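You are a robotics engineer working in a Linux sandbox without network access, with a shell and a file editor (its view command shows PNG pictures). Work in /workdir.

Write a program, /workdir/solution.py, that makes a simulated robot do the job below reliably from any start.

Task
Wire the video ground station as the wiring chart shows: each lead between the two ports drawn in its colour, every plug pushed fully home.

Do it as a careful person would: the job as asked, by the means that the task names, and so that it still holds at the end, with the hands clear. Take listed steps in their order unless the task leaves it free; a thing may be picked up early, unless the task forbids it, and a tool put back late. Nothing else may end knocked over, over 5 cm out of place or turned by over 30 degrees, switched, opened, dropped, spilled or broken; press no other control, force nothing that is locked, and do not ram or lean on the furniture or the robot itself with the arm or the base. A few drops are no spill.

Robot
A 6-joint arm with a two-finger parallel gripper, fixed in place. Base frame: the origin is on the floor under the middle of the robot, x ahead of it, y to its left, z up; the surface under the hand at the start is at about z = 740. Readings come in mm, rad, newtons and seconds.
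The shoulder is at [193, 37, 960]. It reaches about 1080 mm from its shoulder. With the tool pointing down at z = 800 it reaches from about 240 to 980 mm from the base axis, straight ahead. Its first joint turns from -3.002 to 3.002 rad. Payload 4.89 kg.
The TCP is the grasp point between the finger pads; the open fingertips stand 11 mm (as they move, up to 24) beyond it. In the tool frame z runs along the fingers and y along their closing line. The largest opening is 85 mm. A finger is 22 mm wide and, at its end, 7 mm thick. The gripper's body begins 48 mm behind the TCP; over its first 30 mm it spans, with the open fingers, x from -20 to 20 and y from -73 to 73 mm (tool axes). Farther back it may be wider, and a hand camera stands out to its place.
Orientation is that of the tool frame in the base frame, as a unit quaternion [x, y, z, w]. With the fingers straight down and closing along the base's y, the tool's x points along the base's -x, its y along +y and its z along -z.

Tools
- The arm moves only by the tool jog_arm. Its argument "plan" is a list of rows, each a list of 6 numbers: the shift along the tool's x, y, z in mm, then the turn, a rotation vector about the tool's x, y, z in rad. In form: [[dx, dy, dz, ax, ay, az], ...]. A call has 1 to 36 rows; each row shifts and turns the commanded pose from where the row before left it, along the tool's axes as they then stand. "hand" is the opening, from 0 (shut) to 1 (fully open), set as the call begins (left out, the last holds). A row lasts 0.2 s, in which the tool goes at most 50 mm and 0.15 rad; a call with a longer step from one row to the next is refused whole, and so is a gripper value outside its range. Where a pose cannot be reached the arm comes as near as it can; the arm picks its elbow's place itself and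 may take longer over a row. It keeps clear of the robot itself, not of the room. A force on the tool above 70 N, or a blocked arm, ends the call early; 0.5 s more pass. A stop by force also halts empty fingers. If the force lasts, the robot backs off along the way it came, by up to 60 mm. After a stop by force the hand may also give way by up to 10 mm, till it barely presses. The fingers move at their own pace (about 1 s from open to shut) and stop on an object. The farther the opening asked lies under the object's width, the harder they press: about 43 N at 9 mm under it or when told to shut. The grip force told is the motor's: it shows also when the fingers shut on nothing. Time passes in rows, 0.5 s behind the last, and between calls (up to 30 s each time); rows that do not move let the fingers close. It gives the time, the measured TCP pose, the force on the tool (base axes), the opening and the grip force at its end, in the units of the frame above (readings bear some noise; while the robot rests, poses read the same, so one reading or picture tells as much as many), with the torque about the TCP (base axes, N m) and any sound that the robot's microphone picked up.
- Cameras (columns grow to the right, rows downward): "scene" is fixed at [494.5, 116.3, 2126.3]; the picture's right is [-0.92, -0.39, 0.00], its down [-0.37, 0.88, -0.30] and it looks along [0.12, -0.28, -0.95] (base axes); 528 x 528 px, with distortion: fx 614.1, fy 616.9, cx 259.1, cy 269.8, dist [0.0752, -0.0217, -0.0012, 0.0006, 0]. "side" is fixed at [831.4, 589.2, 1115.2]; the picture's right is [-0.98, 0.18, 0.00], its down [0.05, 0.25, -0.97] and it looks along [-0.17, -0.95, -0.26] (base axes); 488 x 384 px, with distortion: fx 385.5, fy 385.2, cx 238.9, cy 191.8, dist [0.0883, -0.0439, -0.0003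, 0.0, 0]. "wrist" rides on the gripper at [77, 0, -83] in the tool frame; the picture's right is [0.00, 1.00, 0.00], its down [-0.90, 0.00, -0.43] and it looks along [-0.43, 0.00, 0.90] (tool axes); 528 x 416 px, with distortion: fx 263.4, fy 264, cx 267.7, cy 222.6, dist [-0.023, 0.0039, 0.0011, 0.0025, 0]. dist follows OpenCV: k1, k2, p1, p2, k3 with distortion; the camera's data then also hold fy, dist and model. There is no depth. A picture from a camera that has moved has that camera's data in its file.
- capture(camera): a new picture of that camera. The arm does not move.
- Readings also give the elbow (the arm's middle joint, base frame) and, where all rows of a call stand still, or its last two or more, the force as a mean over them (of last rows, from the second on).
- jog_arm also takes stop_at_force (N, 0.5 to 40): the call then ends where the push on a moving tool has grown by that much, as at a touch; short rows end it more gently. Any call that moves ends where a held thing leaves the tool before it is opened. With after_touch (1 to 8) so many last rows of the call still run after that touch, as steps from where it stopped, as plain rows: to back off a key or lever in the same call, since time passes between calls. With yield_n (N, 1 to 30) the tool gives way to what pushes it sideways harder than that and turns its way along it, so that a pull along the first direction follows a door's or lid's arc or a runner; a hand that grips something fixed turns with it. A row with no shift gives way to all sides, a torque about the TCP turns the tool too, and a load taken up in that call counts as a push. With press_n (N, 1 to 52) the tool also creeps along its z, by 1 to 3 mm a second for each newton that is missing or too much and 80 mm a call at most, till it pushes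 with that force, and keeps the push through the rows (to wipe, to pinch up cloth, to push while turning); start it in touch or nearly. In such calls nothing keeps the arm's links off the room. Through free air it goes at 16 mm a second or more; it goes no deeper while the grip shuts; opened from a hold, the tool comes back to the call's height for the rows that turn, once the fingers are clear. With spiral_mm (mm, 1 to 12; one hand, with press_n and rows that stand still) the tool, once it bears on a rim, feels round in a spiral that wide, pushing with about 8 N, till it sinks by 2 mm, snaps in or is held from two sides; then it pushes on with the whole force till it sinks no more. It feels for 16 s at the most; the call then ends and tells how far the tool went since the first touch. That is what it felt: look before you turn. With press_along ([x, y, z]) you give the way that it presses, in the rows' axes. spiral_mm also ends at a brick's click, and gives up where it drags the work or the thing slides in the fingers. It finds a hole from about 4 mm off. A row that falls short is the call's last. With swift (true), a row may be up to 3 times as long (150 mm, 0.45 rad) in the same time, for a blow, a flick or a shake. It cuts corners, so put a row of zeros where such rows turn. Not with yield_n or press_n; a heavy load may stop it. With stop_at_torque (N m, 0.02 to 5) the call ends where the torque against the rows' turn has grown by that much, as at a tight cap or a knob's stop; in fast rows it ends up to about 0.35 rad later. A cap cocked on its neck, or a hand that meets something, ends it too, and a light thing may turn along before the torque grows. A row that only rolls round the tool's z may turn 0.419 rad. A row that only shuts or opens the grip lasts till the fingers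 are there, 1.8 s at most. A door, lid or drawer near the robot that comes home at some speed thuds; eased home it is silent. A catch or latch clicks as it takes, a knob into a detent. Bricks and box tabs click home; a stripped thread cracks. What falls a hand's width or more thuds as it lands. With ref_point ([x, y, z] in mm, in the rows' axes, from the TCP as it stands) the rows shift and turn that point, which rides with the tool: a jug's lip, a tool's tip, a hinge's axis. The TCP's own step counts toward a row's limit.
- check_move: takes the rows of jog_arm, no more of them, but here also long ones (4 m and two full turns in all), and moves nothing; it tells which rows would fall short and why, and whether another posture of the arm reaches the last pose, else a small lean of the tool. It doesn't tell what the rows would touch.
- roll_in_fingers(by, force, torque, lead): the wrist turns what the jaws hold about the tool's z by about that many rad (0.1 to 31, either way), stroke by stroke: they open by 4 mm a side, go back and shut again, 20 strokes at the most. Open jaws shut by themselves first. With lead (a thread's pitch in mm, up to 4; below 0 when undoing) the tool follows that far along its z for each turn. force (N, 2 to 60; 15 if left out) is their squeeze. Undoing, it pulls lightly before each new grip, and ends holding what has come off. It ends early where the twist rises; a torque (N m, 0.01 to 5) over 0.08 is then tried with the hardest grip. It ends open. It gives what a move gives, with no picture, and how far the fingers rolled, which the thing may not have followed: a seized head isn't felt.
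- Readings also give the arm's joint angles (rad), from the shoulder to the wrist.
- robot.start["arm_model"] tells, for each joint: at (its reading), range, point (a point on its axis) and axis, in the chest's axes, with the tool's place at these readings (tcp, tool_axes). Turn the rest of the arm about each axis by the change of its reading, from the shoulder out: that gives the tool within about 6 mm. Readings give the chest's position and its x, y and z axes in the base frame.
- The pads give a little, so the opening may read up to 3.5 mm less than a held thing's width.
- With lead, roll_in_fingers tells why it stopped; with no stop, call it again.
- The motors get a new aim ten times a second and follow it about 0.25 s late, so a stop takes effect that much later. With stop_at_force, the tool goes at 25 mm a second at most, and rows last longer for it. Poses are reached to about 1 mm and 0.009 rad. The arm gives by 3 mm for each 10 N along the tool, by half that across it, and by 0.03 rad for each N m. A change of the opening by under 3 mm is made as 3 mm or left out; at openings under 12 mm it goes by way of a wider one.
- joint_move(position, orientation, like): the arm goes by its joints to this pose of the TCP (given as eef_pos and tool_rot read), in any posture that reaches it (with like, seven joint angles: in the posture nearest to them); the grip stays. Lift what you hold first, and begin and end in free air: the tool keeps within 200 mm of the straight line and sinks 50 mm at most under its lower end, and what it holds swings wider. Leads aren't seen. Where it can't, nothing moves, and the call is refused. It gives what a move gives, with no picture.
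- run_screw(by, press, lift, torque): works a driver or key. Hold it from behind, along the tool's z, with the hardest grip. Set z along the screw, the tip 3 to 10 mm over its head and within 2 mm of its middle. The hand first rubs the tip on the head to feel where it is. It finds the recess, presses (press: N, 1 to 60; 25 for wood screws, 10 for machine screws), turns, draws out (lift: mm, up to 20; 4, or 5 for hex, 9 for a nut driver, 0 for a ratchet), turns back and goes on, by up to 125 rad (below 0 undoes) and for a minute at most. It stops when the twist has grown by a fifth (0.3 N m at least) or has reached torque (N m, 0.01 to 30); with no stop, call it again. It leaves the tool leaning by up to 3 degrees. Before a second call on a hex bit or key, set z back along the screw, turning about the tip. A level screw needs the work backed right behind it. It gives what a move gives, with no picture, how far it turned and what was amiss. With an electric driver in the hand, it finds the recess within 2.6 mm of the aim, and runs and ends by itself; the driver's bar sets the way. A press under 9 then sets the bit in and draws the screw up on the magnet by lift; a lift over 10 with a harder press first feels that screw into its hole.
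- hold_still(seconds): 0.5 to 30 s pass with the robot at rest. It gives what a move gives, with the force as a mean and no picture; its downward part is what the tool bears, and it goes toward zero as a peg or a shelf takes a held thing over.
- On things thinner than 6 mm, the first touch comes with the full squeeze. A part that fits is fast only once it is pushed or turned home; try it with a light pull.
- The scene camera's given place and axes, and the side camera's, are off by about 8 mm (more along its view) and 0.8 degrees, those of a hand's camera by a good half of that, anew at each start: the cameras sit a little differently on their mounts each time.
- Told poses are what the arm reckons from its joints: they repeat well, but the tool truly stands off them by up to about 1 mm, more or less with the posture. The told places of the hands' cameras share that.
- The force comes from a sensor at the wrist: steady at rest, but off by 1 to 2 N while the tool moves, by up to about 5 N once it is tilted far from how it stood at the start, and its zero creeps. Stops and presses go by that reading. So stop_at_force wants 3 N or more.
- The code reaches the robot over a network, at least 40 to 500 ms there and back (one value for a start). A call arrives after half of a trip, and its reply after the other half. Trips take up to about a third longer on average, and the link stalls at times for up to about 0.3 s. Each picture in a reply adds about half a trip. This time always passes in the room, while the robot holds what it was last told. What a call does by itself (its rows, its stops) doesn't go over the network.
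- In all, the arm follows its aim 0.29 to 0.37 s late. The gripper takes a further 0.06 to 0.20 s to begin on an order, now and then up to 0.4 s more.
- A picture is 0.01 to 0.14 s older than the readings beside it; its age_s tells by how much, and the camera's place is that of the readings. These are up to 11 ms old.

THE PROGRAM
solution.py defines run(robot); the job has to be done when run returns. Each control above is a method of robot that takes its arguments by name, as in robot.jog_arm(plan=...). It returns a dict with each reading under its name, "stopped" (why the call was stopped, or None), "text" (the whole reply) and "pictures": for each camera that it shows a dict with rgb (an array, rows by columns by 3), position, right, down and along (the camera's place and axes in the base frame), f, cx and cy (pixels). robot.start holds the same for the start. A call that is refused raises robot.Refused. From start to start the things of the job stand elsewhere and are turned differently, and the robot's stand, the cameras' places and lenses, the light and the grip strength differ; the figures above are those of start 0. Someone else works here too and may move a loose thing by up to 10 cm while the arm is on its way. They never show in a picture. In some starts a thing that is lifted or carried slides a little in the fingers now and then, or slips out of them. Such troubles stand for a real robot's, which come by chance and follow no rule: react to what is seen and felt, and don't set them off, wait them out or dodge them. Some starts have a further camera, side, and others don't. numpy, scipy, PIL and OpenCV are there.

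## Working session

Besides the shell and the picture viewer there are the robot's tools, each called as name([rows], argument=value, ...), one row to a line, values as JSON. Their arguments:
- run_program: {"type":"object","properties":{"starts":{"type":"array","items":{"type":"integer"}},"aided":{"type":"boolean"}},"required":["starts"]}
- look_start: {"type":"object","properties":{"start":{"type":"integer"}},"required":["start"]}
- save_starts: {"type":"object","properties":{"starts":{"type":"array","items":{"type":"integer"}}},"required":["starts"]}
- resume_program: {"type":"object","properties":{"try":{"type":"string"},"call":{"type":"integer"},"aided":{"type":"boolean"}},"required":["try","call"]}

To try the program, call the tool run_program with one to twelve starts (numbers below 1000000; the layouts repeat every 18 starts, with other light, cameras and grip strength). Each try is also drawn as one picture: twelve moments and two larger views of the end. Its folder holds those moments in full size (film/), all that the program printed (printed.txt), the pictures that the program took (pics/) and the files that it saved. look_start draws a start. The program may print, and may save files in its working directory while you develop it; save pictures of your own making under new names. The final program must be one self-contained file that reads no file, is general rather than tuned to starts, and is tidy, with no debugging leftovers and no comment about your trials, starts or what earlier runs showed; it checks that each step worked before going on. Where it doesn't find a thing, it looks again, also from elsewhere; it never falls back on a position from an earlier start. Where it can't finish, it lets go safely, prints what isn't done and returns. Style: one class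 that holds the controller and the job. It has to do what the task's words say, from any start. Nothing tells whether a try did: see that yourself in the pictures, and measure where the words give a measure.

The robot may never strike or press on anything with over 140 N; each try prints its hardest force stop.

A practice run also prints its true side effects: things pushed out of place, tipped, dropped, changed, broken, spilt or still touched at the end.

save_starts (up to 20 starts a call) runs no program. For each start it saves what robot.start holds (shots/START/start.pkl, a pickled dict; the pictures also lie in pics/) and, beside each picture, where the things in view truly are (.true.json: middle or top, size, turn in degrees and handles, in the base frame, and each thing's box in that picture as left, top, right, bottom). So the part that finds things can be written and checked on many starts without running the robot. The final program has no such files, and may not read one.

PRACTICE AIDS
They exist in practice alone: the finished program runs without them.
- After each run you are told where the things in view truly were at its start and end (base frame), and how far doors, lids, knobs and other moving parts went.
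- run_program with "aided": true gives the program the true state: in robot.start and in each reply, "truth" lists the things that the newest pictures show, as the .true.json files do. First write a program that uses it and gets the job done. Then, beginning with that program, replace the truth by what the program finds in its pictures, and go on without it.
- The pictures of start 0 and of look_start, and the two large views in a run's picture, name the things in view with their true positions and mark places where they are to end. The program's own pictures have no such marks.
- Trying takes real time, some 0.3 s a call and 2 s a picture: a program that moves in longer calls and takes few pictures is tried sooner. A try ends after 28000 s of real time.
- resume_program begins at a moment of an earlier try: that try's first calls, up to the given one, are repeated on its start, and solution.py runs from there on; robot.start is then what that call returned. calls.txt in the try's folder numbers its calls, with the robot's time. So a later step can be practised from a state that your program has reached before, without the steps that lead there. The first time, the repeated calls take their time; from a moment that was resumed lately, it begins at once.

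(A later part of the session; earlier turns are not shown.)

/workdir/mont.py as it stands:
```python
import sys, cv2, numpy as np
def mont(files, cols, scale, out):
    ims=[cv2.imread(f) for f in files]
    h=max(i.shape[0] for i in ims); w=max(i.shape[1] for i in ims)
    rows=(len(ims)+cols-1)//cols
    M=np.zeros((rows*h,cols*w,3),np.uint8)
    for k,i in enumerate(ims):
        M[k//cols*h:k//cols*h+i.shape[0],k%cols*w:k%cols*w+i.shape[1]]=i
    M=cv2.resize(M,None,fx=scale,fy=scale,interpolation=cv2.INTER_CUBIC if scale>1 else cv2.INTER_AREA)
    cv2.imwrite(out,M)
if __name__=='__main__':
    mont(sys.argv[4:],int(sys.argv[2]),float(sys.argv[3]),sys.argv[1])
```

View /workdir/v/a.png

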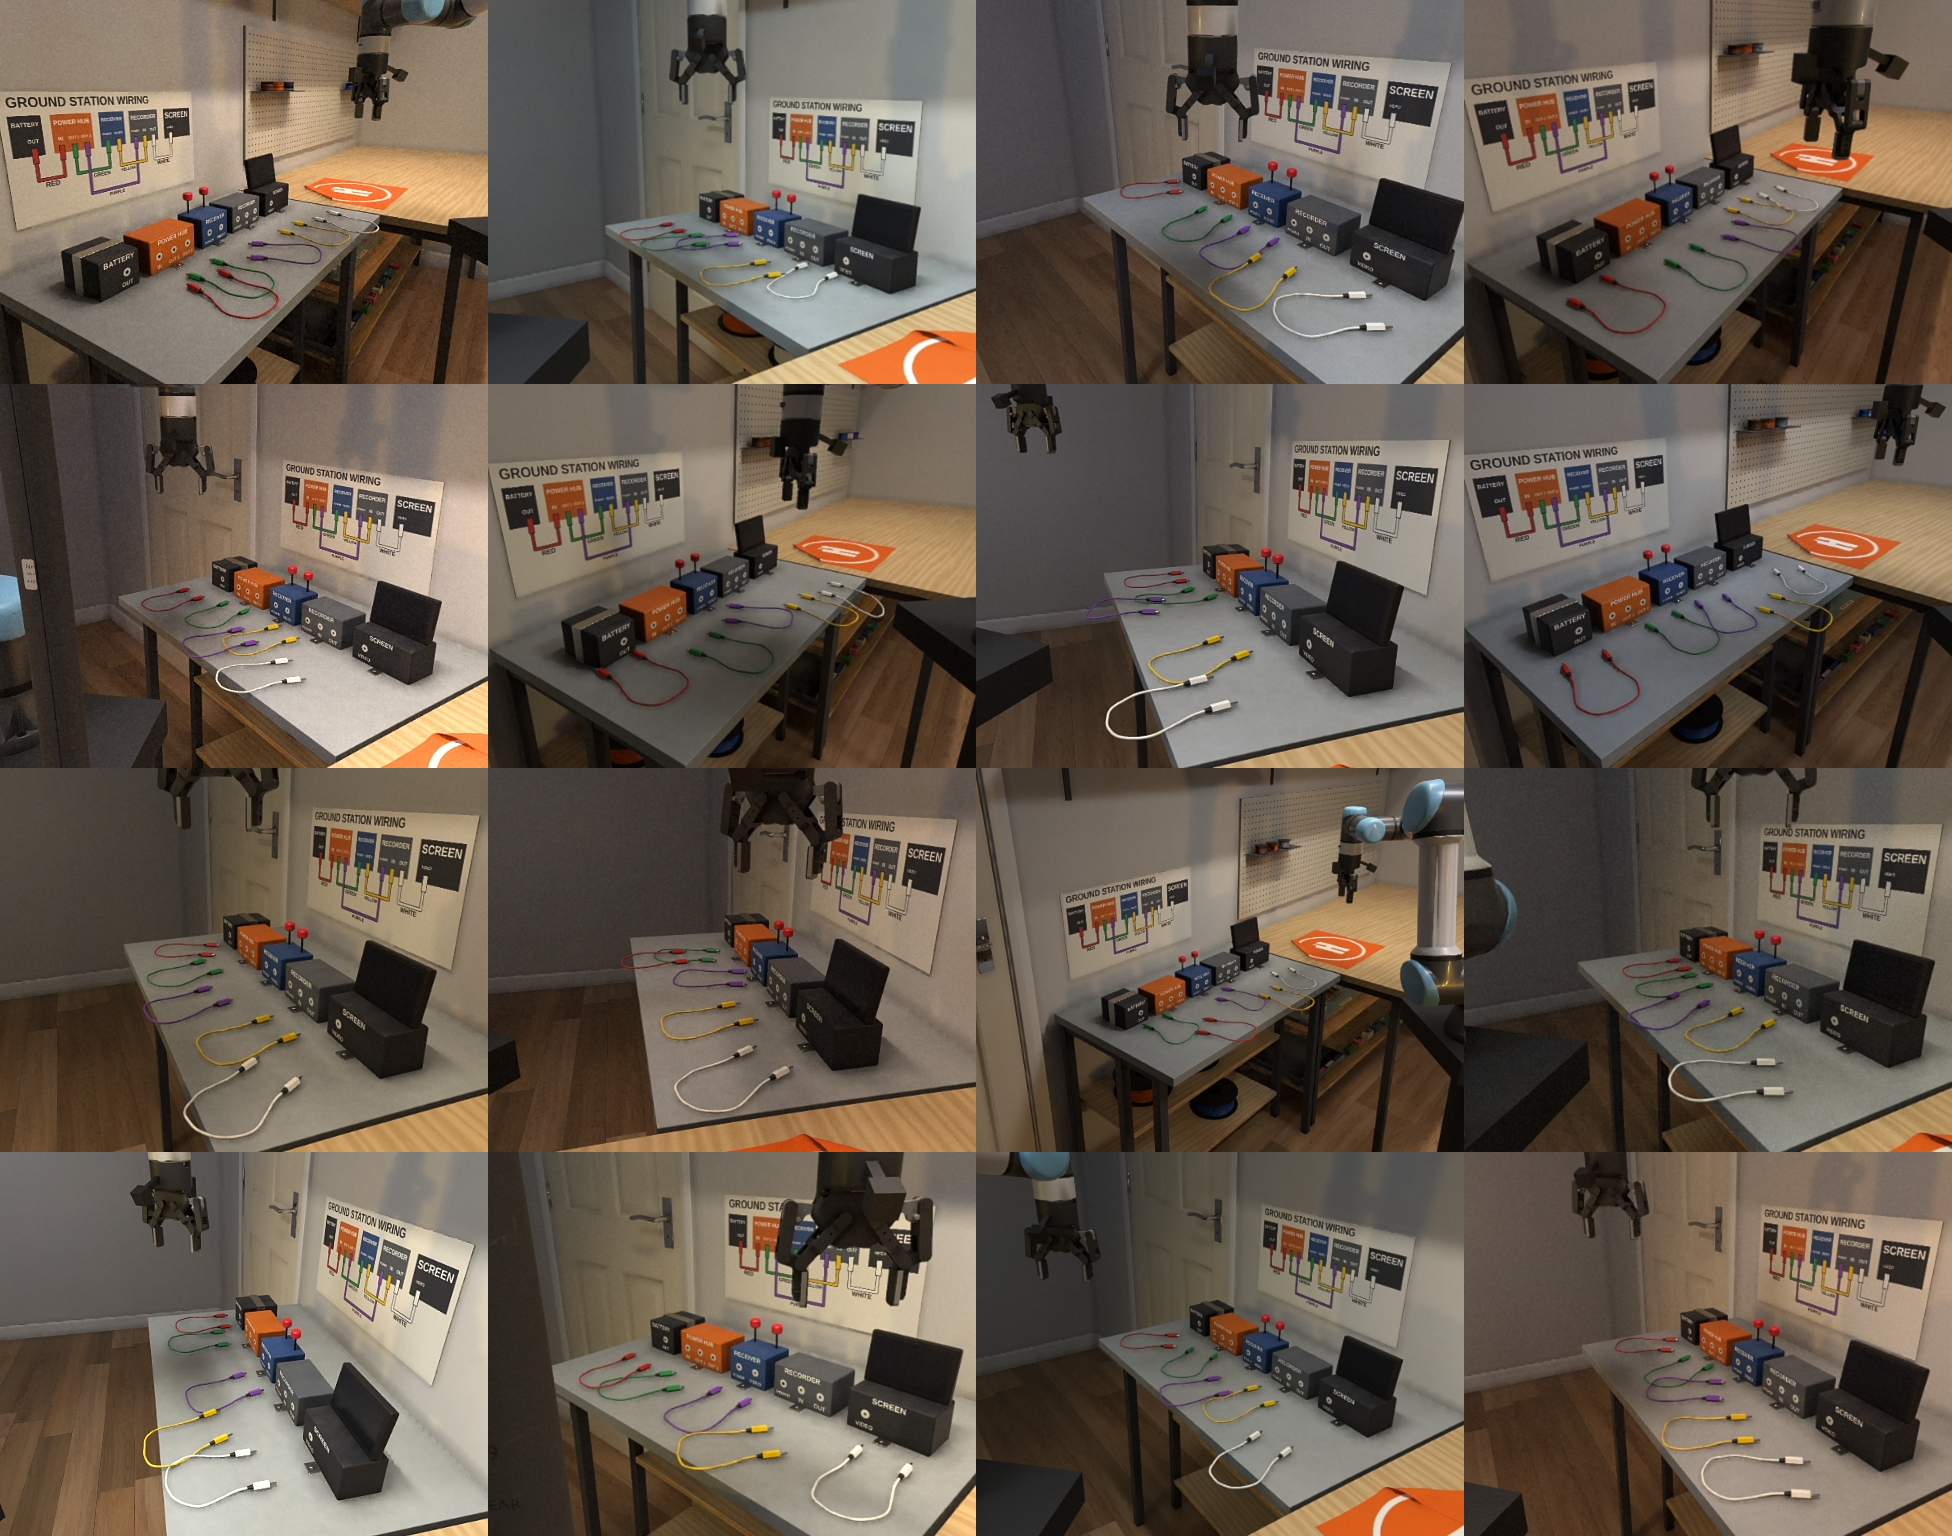

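View /workdir/v/b.png

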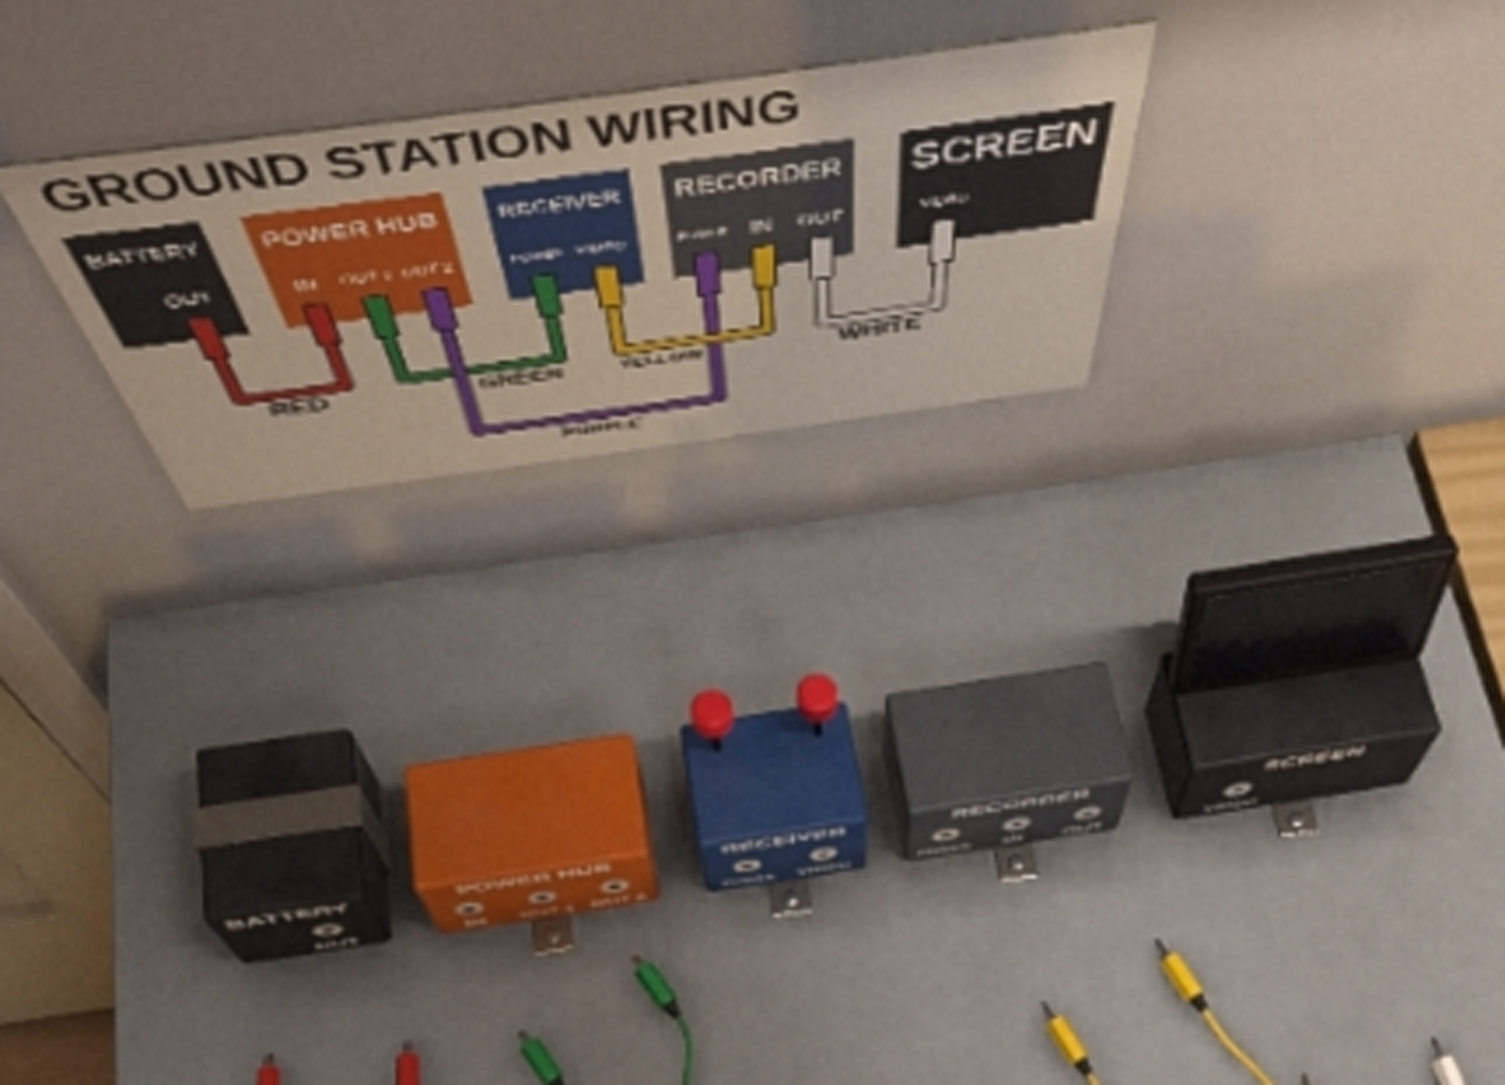

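```bash
cd /workdir; cat > geo.py <<'E'
import numpy as np, cv2, pickle
def rays(p,uv):
    uv=np.asarray(uv,float).reshape(-1,1,2)
    K=np.array([[p['f'],0,p['cx']],[0,p['fy'],p['cy']],[0,0,1.]])
    n=cv2.undistortPoints(uv,K,np.array(p['dist'],float)).reshape(-1,2)
    d=n[:,:1]*p['right']+n[:,1:]*p['down']+p['along']
    return d
def onz(p,uv,z):
    d=rays(p,uv); return p['position']+d*((z-p['position'][2])/d[:,2:3])
E
python3 - <<'E'
from geo import *
for s in range(18):
    st=pickle.load(open(f'shots/{s}/start.pkl','rb'))
    p=st['pictures']['scene']
    hsv=cv2.cvtColor(p['rgb'],cv2.COLOR_RGB2HSV)
    out=[]
    for lo,hi in (((5,170,60),(16,255,255)),((100,100,30),(122,255,200))):
        m=cv2.inRange(hsv,lo,hi); m=cv2.morphologyEx(m,cv2.MORPH_OPEN,np.ones((5,5)))
        n,l,sx,c=cv2.connectedComponentsWithStats(m)
        out.append([(onz(p,c[k],800)[0,:2].round(),sx[k,4]) for k in range(1,n) if sx[k,4]>300])
    print(s,out)
E
```

```text
0 [[(array([1143., -454.]), np.int32(557)), (array([ 276., -743.]), np.int32(2704)), (array([ 860., -232.]), np.int32(2094)), (array([ 291., -289.]), np.int32(931))], []]
1 [[(array([ 271., -769.]), np.int32(7129)), (array([1190., -538.]), np.int32(427)), (array([ 904., -335.]), np.int32(1672))], [(array([ 795., -436.]), np.int32(854))]]
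2 [[(array([ 927., -310.]), np.int32(1861)), (array([ 342., -645.]), np.int32(910))], [(array([ 822., -404.]), np.int32(1108))]]
3 [[(array([1176., -563.]), np.int32(624)), (array([ 247., -688.]), np.int32(5228)), (array([ 860., -299.]), np.int32(1809))], [(array([ 756., -404.]), np.int32(891))]]
4 [[(array([ 132., -734.]), np.int32(7769)), (array([1080., -511.]), np.int32(458)), (array([ 795., -304.]), np.int32(1642))], []]
5 [[(array([1047., -480.]), np.int32(403)), (array([ 733., -305.]), np.int32(1775)), (array([ 134., -726.]), np.int32(5992))], [(array([ 622., -413.]), np.int32(551))]]
6 [[(array([1070., -544.]), np.int32(772)), (array([ 121., -664.]), np.int32(2717)), (array([ 722., -300.]), np.int32(2597))], [(array([ 975., -653.]), np.int32(309)), (array([ 615., -405.]), np.int32(1491))]]
7 [[(array([1227., -535.]), np.int32(508)), (array([ 854., -298.]), np.int32(1983)), (array([ 223., -601.]), np.int32(1572))], [(array([1131., -642.]), np.int32(322)), (array([ 748., -402.]), np.int32(1359))]]
8 [[(array([1233., -478.]), np.int32(419)), (array([ 916., -310.]), np.int32(1889)), (array([ 344., -737.]), np.int32(2569))], []]
9 [[(array([ 161., -659.]), np.int32(6929)), (array([1120., -520.]), np.int32(645)), (array([ 826., -262.]), np.int32(1899))], [(array([ 719., -384.]), np.int32(412))]]
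10 [[(array([1167., -546.]), np.int32(428)), (array([ 282., -690.]), np.int32(2317)), (array([ 891., -342.]), np.int32(2200))], [(array([ 782., -442.]), np.int32(1321))]]
11 [[(array([1029., -552.]), np.int32(572)), (array([ 123., -802.]), np.int32(2904)), (array([ 132., -617.]), np.int32(325)), (array([ 723., -302.]), np.int32(1633)), (array([  28., -581.]), np.int32(506))], [(array([ 616., -419.]), np.int32(440))]]
12 [[(array([1196., -450.]), np.int32(350)), (array([ 854., -302.]), np.int32(1817))], [(array([ 745., -400.]), np.int32(1107))]]
13 [[(array([ 216., -718.]), np.int32(4148)), (array([1164., -494.]), np.int32(599)), (array([ 211., -525.]), np.int32(847)), (array([  56., -601.]), np.int32(384)), (array([ 844., -240.]), np.int32(1624)), (array([ 305., -256.]), np.int32(543))], [(array([ 741., -347.]), np.int32(748))]]
14 [[(array([1175., -560.]), np.int32(426)), (array([ 868., -364.]), np.int32(1710)), (array([ 237., -771.]), np.int32(4708)), (array([ 178., -681.]), np.int32(2567))], [(array([ 762., -464.]), np.int32(945))]]
15 [[(array([1115., -531.]), np.int32(337)), (array([ 822., -346.]), np.int32(1910)), (array([ 223., -742.]), np.int32(4631))], [(array([ 714., -445.]), np.int32(1102))]]
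16 [[(array([ 185., -653.]), np.int32(9136)), (array([1101., -455.]), np.int32(376)), (array([ 851., -226.]), np.int32(1956))], [(array([ 741., -325.]), np.int32(1237))]]
17 [[(array([1113., -564.]), np.int32(392)), (array([ 789., -381.]), np.int32(1697)), (array([ 173., -791.]), np.int32(7118))], [(array([ 682., -479.]), np.int32(990))]]
```

```bash
cd /workdir; cat > solution.py <<'E'
import numpy as np, pickle, time
from scipy.spatial.transform import Rotation as Rot
def run(robot):
    last=[robot.start]; log=[]
    def pose():
        r=last[0]; return np.array(r['eef_pos']),Rot.from_quat(r['tool_rot']).as_matrix()
    def move(p,R,**kw):
        p0,R0=pose()
        rv=Rot.from_matrix(R0.T@R).as_rotvec()
        n=int(max(1,np.ceil(np.linalg.norm(p-p0)/40),np.ceil(np.linalg.norm(rv)/0.14)))
        rows=[];Rk=R0
        for k in range(n):
            rows.append([float(v) for v in list(Rk.T@(p-p0)/n)+list(rv/n)]); Rk=Rk@Rot.from_rotvec(rv/n).as_matrix()
        t=time.time()
        r=robot.jog_arm(plan=rows,**kw); last[0]=r
        print('move',p.round(1),n,time.time()-t,list(r.get('pictures',{}).keys())); print(r['text']); log.append(r)
        return r
    def frame(yaw,tilt=0):
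        n=np.array([np.cos(yaw),np.sin(yaw),0]); z=np.array([0,0,-1.])*np.cos(tilt)+n*np.sin(tilt)
        y=np.array([-n[1],n[0],0]); return np.c_[np.cross(y,z),y,z]
    yaw=np.radians(-42); n=np.array([np.cos(yaw),np.sin(yaw),0]); u=np.array([n[1],-n[0],0])
    hub=np.array([860,-232,0.])
    print([m for m in dir(robot) if not m.startswith('_')])
    for s,b,z,tilt,hand in [(150,200,950,0,1),(150,200,950,0.4,1),(400,120,840,0.3,1),(280,120,840,0.3,1),(150,120,840,0.3,1),(0,120,840,0.3,1),(-130,120,840,0.3,1),(0,90,790,0.0,1),(0,90,790,0.0,.15),(0,160,790,0.0,.5)]:
        move(hub+u*s-n*b+[0,0,z],frame(yaw,tilt),hand=hand)
        t=time.time(); r=robot.capture(camera='wrist'); print('cap',time.time()-t,r.keys(),r['text']); log.append(r)
    print(robot.check_move(plan=[[-400,0,0,0,0,0]]))
    pickle.dump(log,open('log.pkl','wb'))
E
```

```text
(no output)
```

run_program(starts=[0])

```text
start 0: the program ran to its end; ended at 21 s after 21 calls; force stops 0; side effects: none; picture: runs/002_start0/film.png
truly, at the start (base frame, mm): red lead middle [706.0, -25.0, 743.0]; red plug middle [794.0, -79.0, 746.0], turned -144.0 degrees; red plug middle [729.0, -126.0, 746.0], turned -145.0 degrees; green lead middle [692.0, -89.0, 742.0]; green plug middle [789.0, -124.0, 746.0], turned -132.0 degrees; green plug middle [735.0, -183.0, 746.0], turned -132.0 degrees; purple lead middle [545.0, -205.0, 742.0]; purple plug middle [647.0, -189.0, 746.0], turned -104.0 degrees; purple plug middle [628.0, -267.0, 746.0], turned -104.0 degrees; yellow lead middle [440.0, -290.0, 742.0]; yellow plug middle [538.0, -329.0, 746.0], turned -134.0 degrees; yellow plug middle [483.0, -387.0, 746.0], turned -134.0 degrees; white lead middle [324.0, -353.0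, 742.0]; white plug middle [413.0, -409.0, 746.0], turned -145.0 degrees; white plug middle [348.0, -455.0, 746.0], turned -145.0 degrees
truly, at the end (base frame, mm): red lead middle [706.0, -25.0, 743.0]; red plug middle [794.0, -79.0, 746.0], turned -144.0 degrees; red plug middle [729.0, -126.0, 746.0], turned -145.0 degrees; green lead middle [692.0, -89.0, 742.0]; green plug middle [789.0, -124.0, 746.0], turned -132.0 degrees; green plug middle [735.0, -183.0, 746.0], turned -132.0 degrees; purple lead middle [545.0, -205.0, 742.0]; purple plug middle [647.0, -189.0, 746.0], turned -104.0 degrees; purple plug middle [628.0, -267.0, 746.0], turned -104.0 degrees; yellow lead middle [440.0, -290.0, 742.0]; yellow plug middle [538.0, -329.0, 746.0], turned -134.0 degrees; yellow plug middle [483.0, -387.0, 746.0], turned -134.0 degrees; white lead middle [324.0, -353.0, 742.0]; white plug middle [413.0, -409.0, 746.0], turned -145.0 degrees; white plug middle [348.0, -455.0, 746.0], turned -145.0 degrees; orange filament spool middle [933.0, -233.0, 453.0], turned 45.0 degrees
5.1
eef_pos: [857.3, -54.3, 840.4]
tool_rot: [0.354, 0.923, -0.054, 0.139]
force: [-0.4, -0.6, -0.3]
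torque: [0.07, -0.08, 0.02]
width: 85.3
grip_force: 0.0
joint angles: [-0.19, 0.799, 0.0, 1.337, 2.393, 1.726, 0.525]
elbow: [361.1, -50.1, 1255.7]
joints allow a turn about the tool's z of: [2.443, -3.491]
chest position: [-0.1, 0.1, 959.9]
chest axes: [[1.0, 0.0001, 0.0], [-0.0001, 1.0, 0.0], [0.0, 0.0, 1.0]]
cap 0.7166845798492432 dict_keys(['stopped', 'text', 'taken', 'pictures']) taken
move [ 793.1 -171.8  790. ] 4 0.7170097827911377 []
clock: 17.1
eef_pos: [793.8, -172.6, 790.6]
tool_rot: [0.358, 0.934, 0.001, 0.002]
force: [0.2, 0.1, 0.2]
torque: [-0.02, 0.03, -0.01]
width: 85.3
grip_force: 0.0
joint angles: [-0.41, 0.827, 0.0, 1.325, 2.157, 1.569, 0.321]
elbow: [350.0, -118.1, 1247.0]
joints allow a turn about the tool's z of: [2.618, -3.316]
chest position: [-0.1, 0.1, 959.9]
chest axes: [[1.0, -0.0002, 0.0], [0.0002, 1.0, 0.0], [0.0, 0.0, 1.0]]
cap 0.6261148452758789 dict_keys(['stopped', 'text', 'taken', 'pictures']) taken
move [ 793.1 -171.8  790. ] 1 0.6894407272338867 []
clock: 19.2
eef_pos: [793.2, -171.7, 789.2]
tool_rot: [0.357, 0.934, 0.0, 0.001]
force: [-0.3, 0.0, 0.0]
torque: [-0.01, -0.05, 0.0]
width: 13.0
grip_force: 0.0
joint angles: [-0.408, 0.829, 0.0, 1.325, 2.157, 1.571, 0.321]
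elbow: [350.0, -118.1, 1247.0]
joints allow a turn about the tool's z of: [2.618, -3.316]
chest position: [-0.1, 0.1, 959.9]
chest axes: [[1.0, 0.0, 0.0], [0.0, 1.0, 0.0], [0.0, 0.0, 1.0]]
cap 0.8331420421600342 dict_keys(['stopped', 'text', 'taken', 'pictures']) taken
move [ 741.1 -124.9  790. ] 2 0.5929923057556152 []
clock: 20.7
eef_pos: [741.0, -125.3, 790.0]
tool_rot: [0.357, 0.934, 0.0, 0.003]
force: [0.2, 0.1, -0.1]
torque: [-0.02, 0.02, 0.01]
width: 42.8
grip_force: 0.1
joint angles: [-0.377, 0.71, 0.0, 1.555, 2.271, 1.571, 0.354]
elbow: [319.9, -94.9, 1282.0]
joints allow a turn about the tool's z of: [2.618, -3.316]
chest position: [-0.1, 0.1, 959.9]
chest axes: [[1.0, 0.0, 0.0], [0.0, 1.0, 0.0], [0.0, 0.0, 1.0]]
cap 0.570573091506958 dict_keys(['stopped', 'text', 'taken', 'pictures']) taken
{'stopped': None, 'text': 'would fall short: row 1 (row 1: joint 3 at its end (1 is at the shoulder); short by 140.0 mm and 0.0 rad; no clear posture reaches the last pose from here)', 'would fall short': 'row 1 (row 1: joint 3 at its end (1 is at the shoulder); short by 140.0 mm and 0.0 rad; no clear posture reaches the last pose from here)', 'pictures': {}}
```

```bash
cd /workdir; ls -R runs/002_start0; head -70 runs/002_start0/printed.txt; cat runs/002_start0/calls.txt | head -30; python3 mont.py v/a.png 3 1.2 runs/002_start0/pics/*wrist.png
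```

```text
runs/002_start0:
calls.txt
film
film.png
log.pkl
pics
printed.txt
solution.py

runs/002_start0/film:
00_0s.png
01_0s.png
02_7s.png
03_7s.png
04_7s.png
05_13s.png
06_13s.png
07_19s.png
08_19s.png
09_19s.png
10_21s.png
11_21s.png

runs/002_start0/pics:
000_scene.json
000_scene.png
000_side.json
000_side.png
000_wrist.json
000_wrist.png
002_wrist.json
002_wrist.png
004_wrist.json
004_wrist.png
007_wrist.json
007_wrist.png
009_wrist.json
009_wrist.png
011_wrist.json
011_wrist.png
014_wrist.json
014_wrist.png
016_wrist.json
016_wrist.png
018_wrist.json
018_wrist.png
021_wrist.json
021_wrist.png
023_wrist.json
023_wrist.png
['Refused', 'start']
move [ 611.  -209.6  950. ] 10 1.226996660232544 []
clock: 2.9
eef_pos: [610.7, -208.1, 950.4]
tool_rot: [0.357, 0.934, -0.002, 0.0]
force: [-0.5, -0.5, 0.0]
torque: [0.06, -0.09, 0.0]
width: 85.3
grip_force: 0.1
joint angles: [-0.59, 0.291, 0.0, 1.74, 2.033, 1.574, 0.14]
elbow: [165.9, -62.0, 1367.1]
joints allow a turn about the tool's z of: [2.793, -3.142]
chest position: [-0.1, 0.1, 959.9]
chest axes: [[1.0, 0.0001, 0.0001], [-0.0001, 1.0, 0.0], [-0.0001, 0.0, 1.0]]
cap 0.7335817813873291 dict_keys(['stopped', 'text', 'taken', 'pictures']) taken
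move [ 611.  -209.6  950. ] 3 0.6436488628387451 []
clock: 4.6
eef_pos: [610.9, -210.5, 950.7]
tool_rot: [0.353, 0.915, -0.071, 0.184]
force: [-1.1, -0.6, -0.9]
torque: [0.05, -0.17, 0.06]
width: 85.3
grip_force: 0.1
joint angles: [-0.567, 0.199, 0.0, 2.035, 2.628, 1.635, 0.157]
elbow: [135.1, -38.9, 1377.0]
joints allow a turn about the tool's z of: [2.793, -3.142]
chest position: [-0.1, 0.1, 959.9]
chest axes: [[1.0, 0.0, 0.0], [0.0, 1.0, 0.0], [0.0, 0.0, 1.0]]
cap 0.8187148571014404 dict_keys(['stopped', 'text', 'taken', 'pictures']) taken
move [ 503.2 -449.   840. ] 8 1.6231567859649658 []
clock: 7.4
eef_pos: [504.1, -449.1, 838.5]
tool_rot: [0.354, 0.923, -0.052, 0.142]
force: [-0.4, -0.5, -0.4]
torque: [0.06, -0.06, 0.02]
width: 85.3
grip_force: 0.0
joint angles: [-1.044, 0.469, 0.0, 1.963, 2.723, 1.473, -0.297]
elbow: [163.0, -162.8, 1338.9]
joints allow a turn about the tool's z of: [3.316, -2.618]
chest position: [-0.1, 0.1, 959.9]
chest axes: [[1.0, -0.0001, 0.0], [0.0001, 1.0, 0.0], [0.0, 0.0, 1.0]]
cap 0.9338428974151611 dict_keys(['stopped', 'text', 'taken', 'pictures']) taken
move [ 583.5 -359.8  840. ] 3 0.6888167858123779 []
clock: 9.1
eef_pos: [583.4, -359.7, 840.4]
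tool_rot: [0.355, 0.923, -0.053, 0.14]
force: [-0.2, -0.5, -0.4]
torque: [0.05, -0.05, 0.01]
width: 85.3
grip_force: 0.1
joint angles: [-0.826, 0.476, 0.0, 1.948, 2.724, 1.543, -0.087]
elbow: [197.0, -139.1, 1338.2]
joints allow a turn about the tool's z of: [3.142, -2.967]
chest position: [-0.1, 0.1, 959.9]
chest axes: [[1.0, 0.0001, 0.0], [-0.0001, 1.0, 0.0], [0.0, 0.0, 1.0]]
cap 0.6320536136627197 dict_keys(['stopped', 'text', 'taken', 'pictures']) taken
move [ 670.5 -263.2  840. ] 4 0.6865172386169434 []
clock: 11.1
eef_pos: [670.6, -262.8, 839.5]
tool_rot: [0.355, 0.923, -0.054, 0.138]
force: [-0.4, -0.4, 0.0]
torque: [0.06, -0.06, 0.02]
width: 85.3
grip_force: 0.2
joint angles: [-0.593, 0.536, 0.0, 1.847, 2.677, 1.614, 0.134]
elbow: [244.0, -114.9, 1326.1]
joints allow a turn about the tool's z of: [2.793, -3.142]
chest position: [-0.1, 0.1, 959.9]
chest axes: [[1.0, 0.0001, 0.0], [-0.0001, 1.0, 0.0], [0.0, 0.0, 1.0]]
1 2.9 s jog_arm
2 3.0 s capture
3 4.6 s jog_arm
4 4.8 s capture
5 7.4 s jog_arm
6 7.6 s capture
7 9.1 s jog_arm
8 9.3 s capture
9 11.1 s jog_arm
10 11.3 s capture
11 13.0 s jog_arm
12 13.2 s capture
13 15.1 s jog_arm
14 15.3 s capture
15 17.1 s jog_arm
16 17.3 s capture
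17 19.2 s jog_arm
18 19.4 s capture
19 20.7 s jog_arm
20 20.9 s capture
21 21.2 s check_move
```

View /workdir/v/a.png

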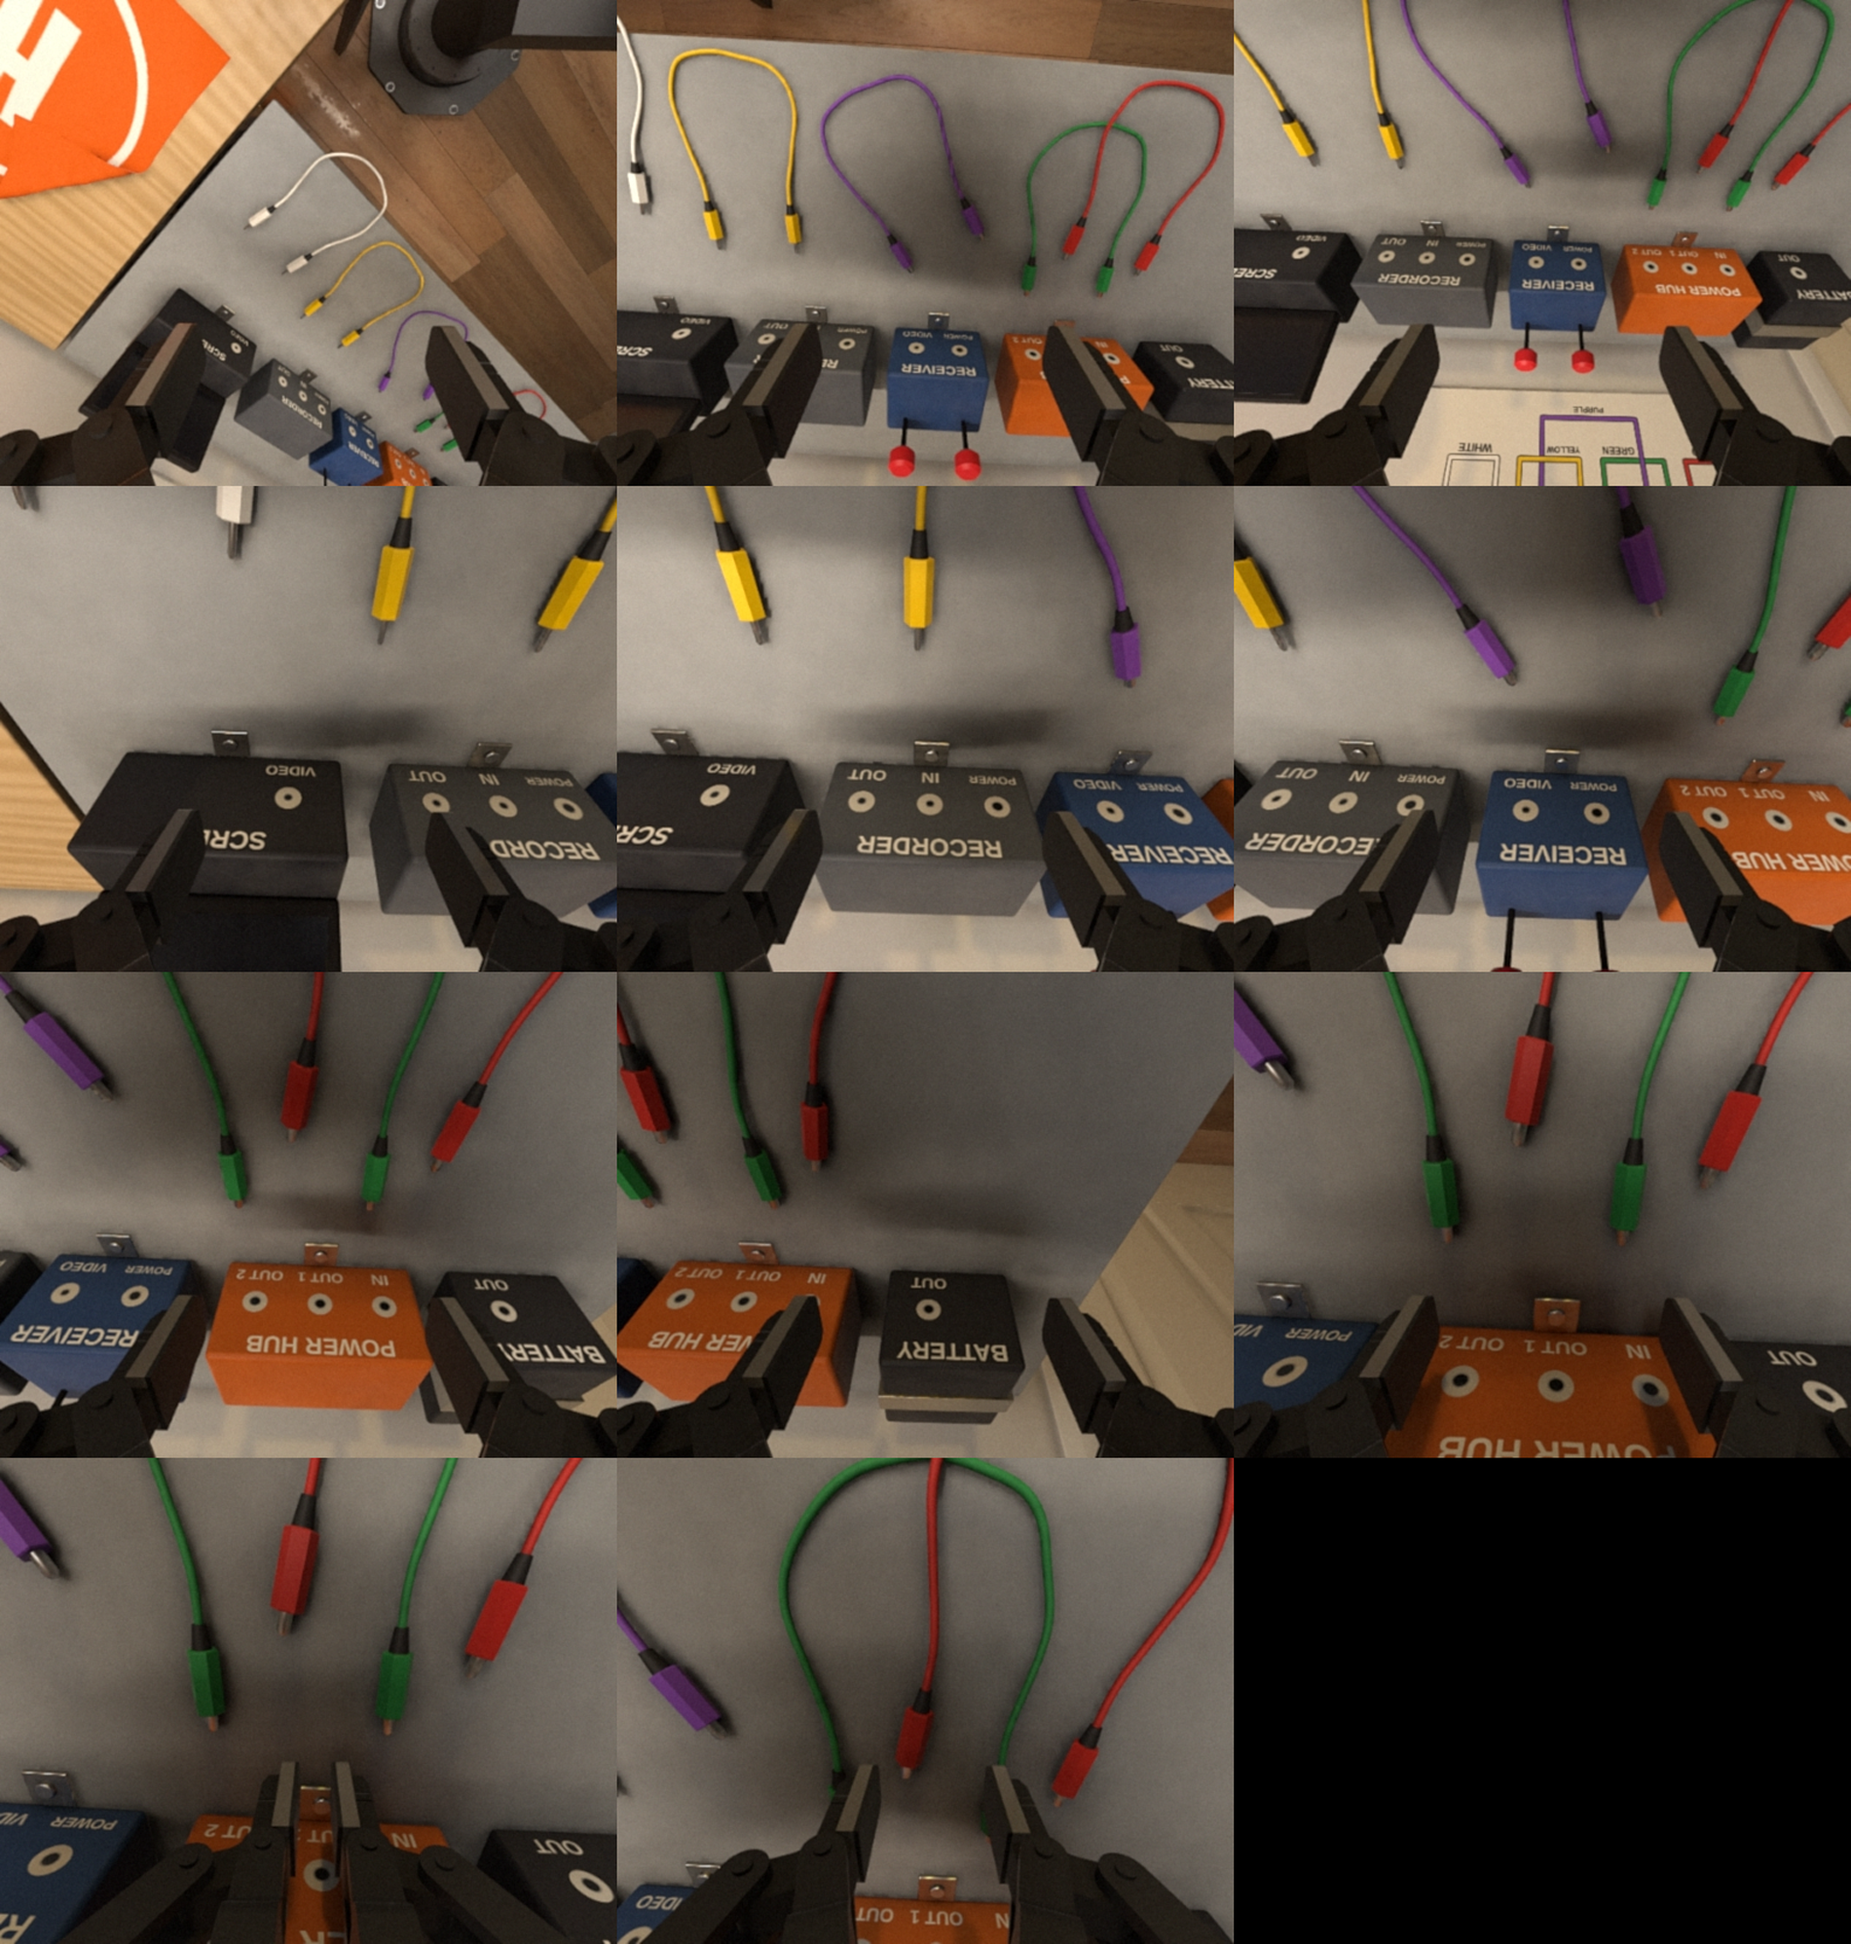

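```bash
cd /workdir; python3 - <<'E'
import cv2,numpy as np
a=cv2.imread('runs/002_start0/pics/009_wrist.png')[200:340,170:400]
b=cv2.imread('runs/002_start0/pics/018_wrist.png')[0:140,0:230]
c=cv2.imread('runs/002_start0/pics/009_wrist.png')[20:160,70:300]
d=cv2.imread('runs/002_start0/pics/021_wrist.png')[250:390,150:380]
M=np.vstack([np.hstack([a,b]),np.hstack([c,d])])
cv2.imwrite('v/a.png',cv2.resize(M,None,fx=4,fy=4,interpolation=cv2.INTER_CUBIC))
E
```

```text
(no output)
```

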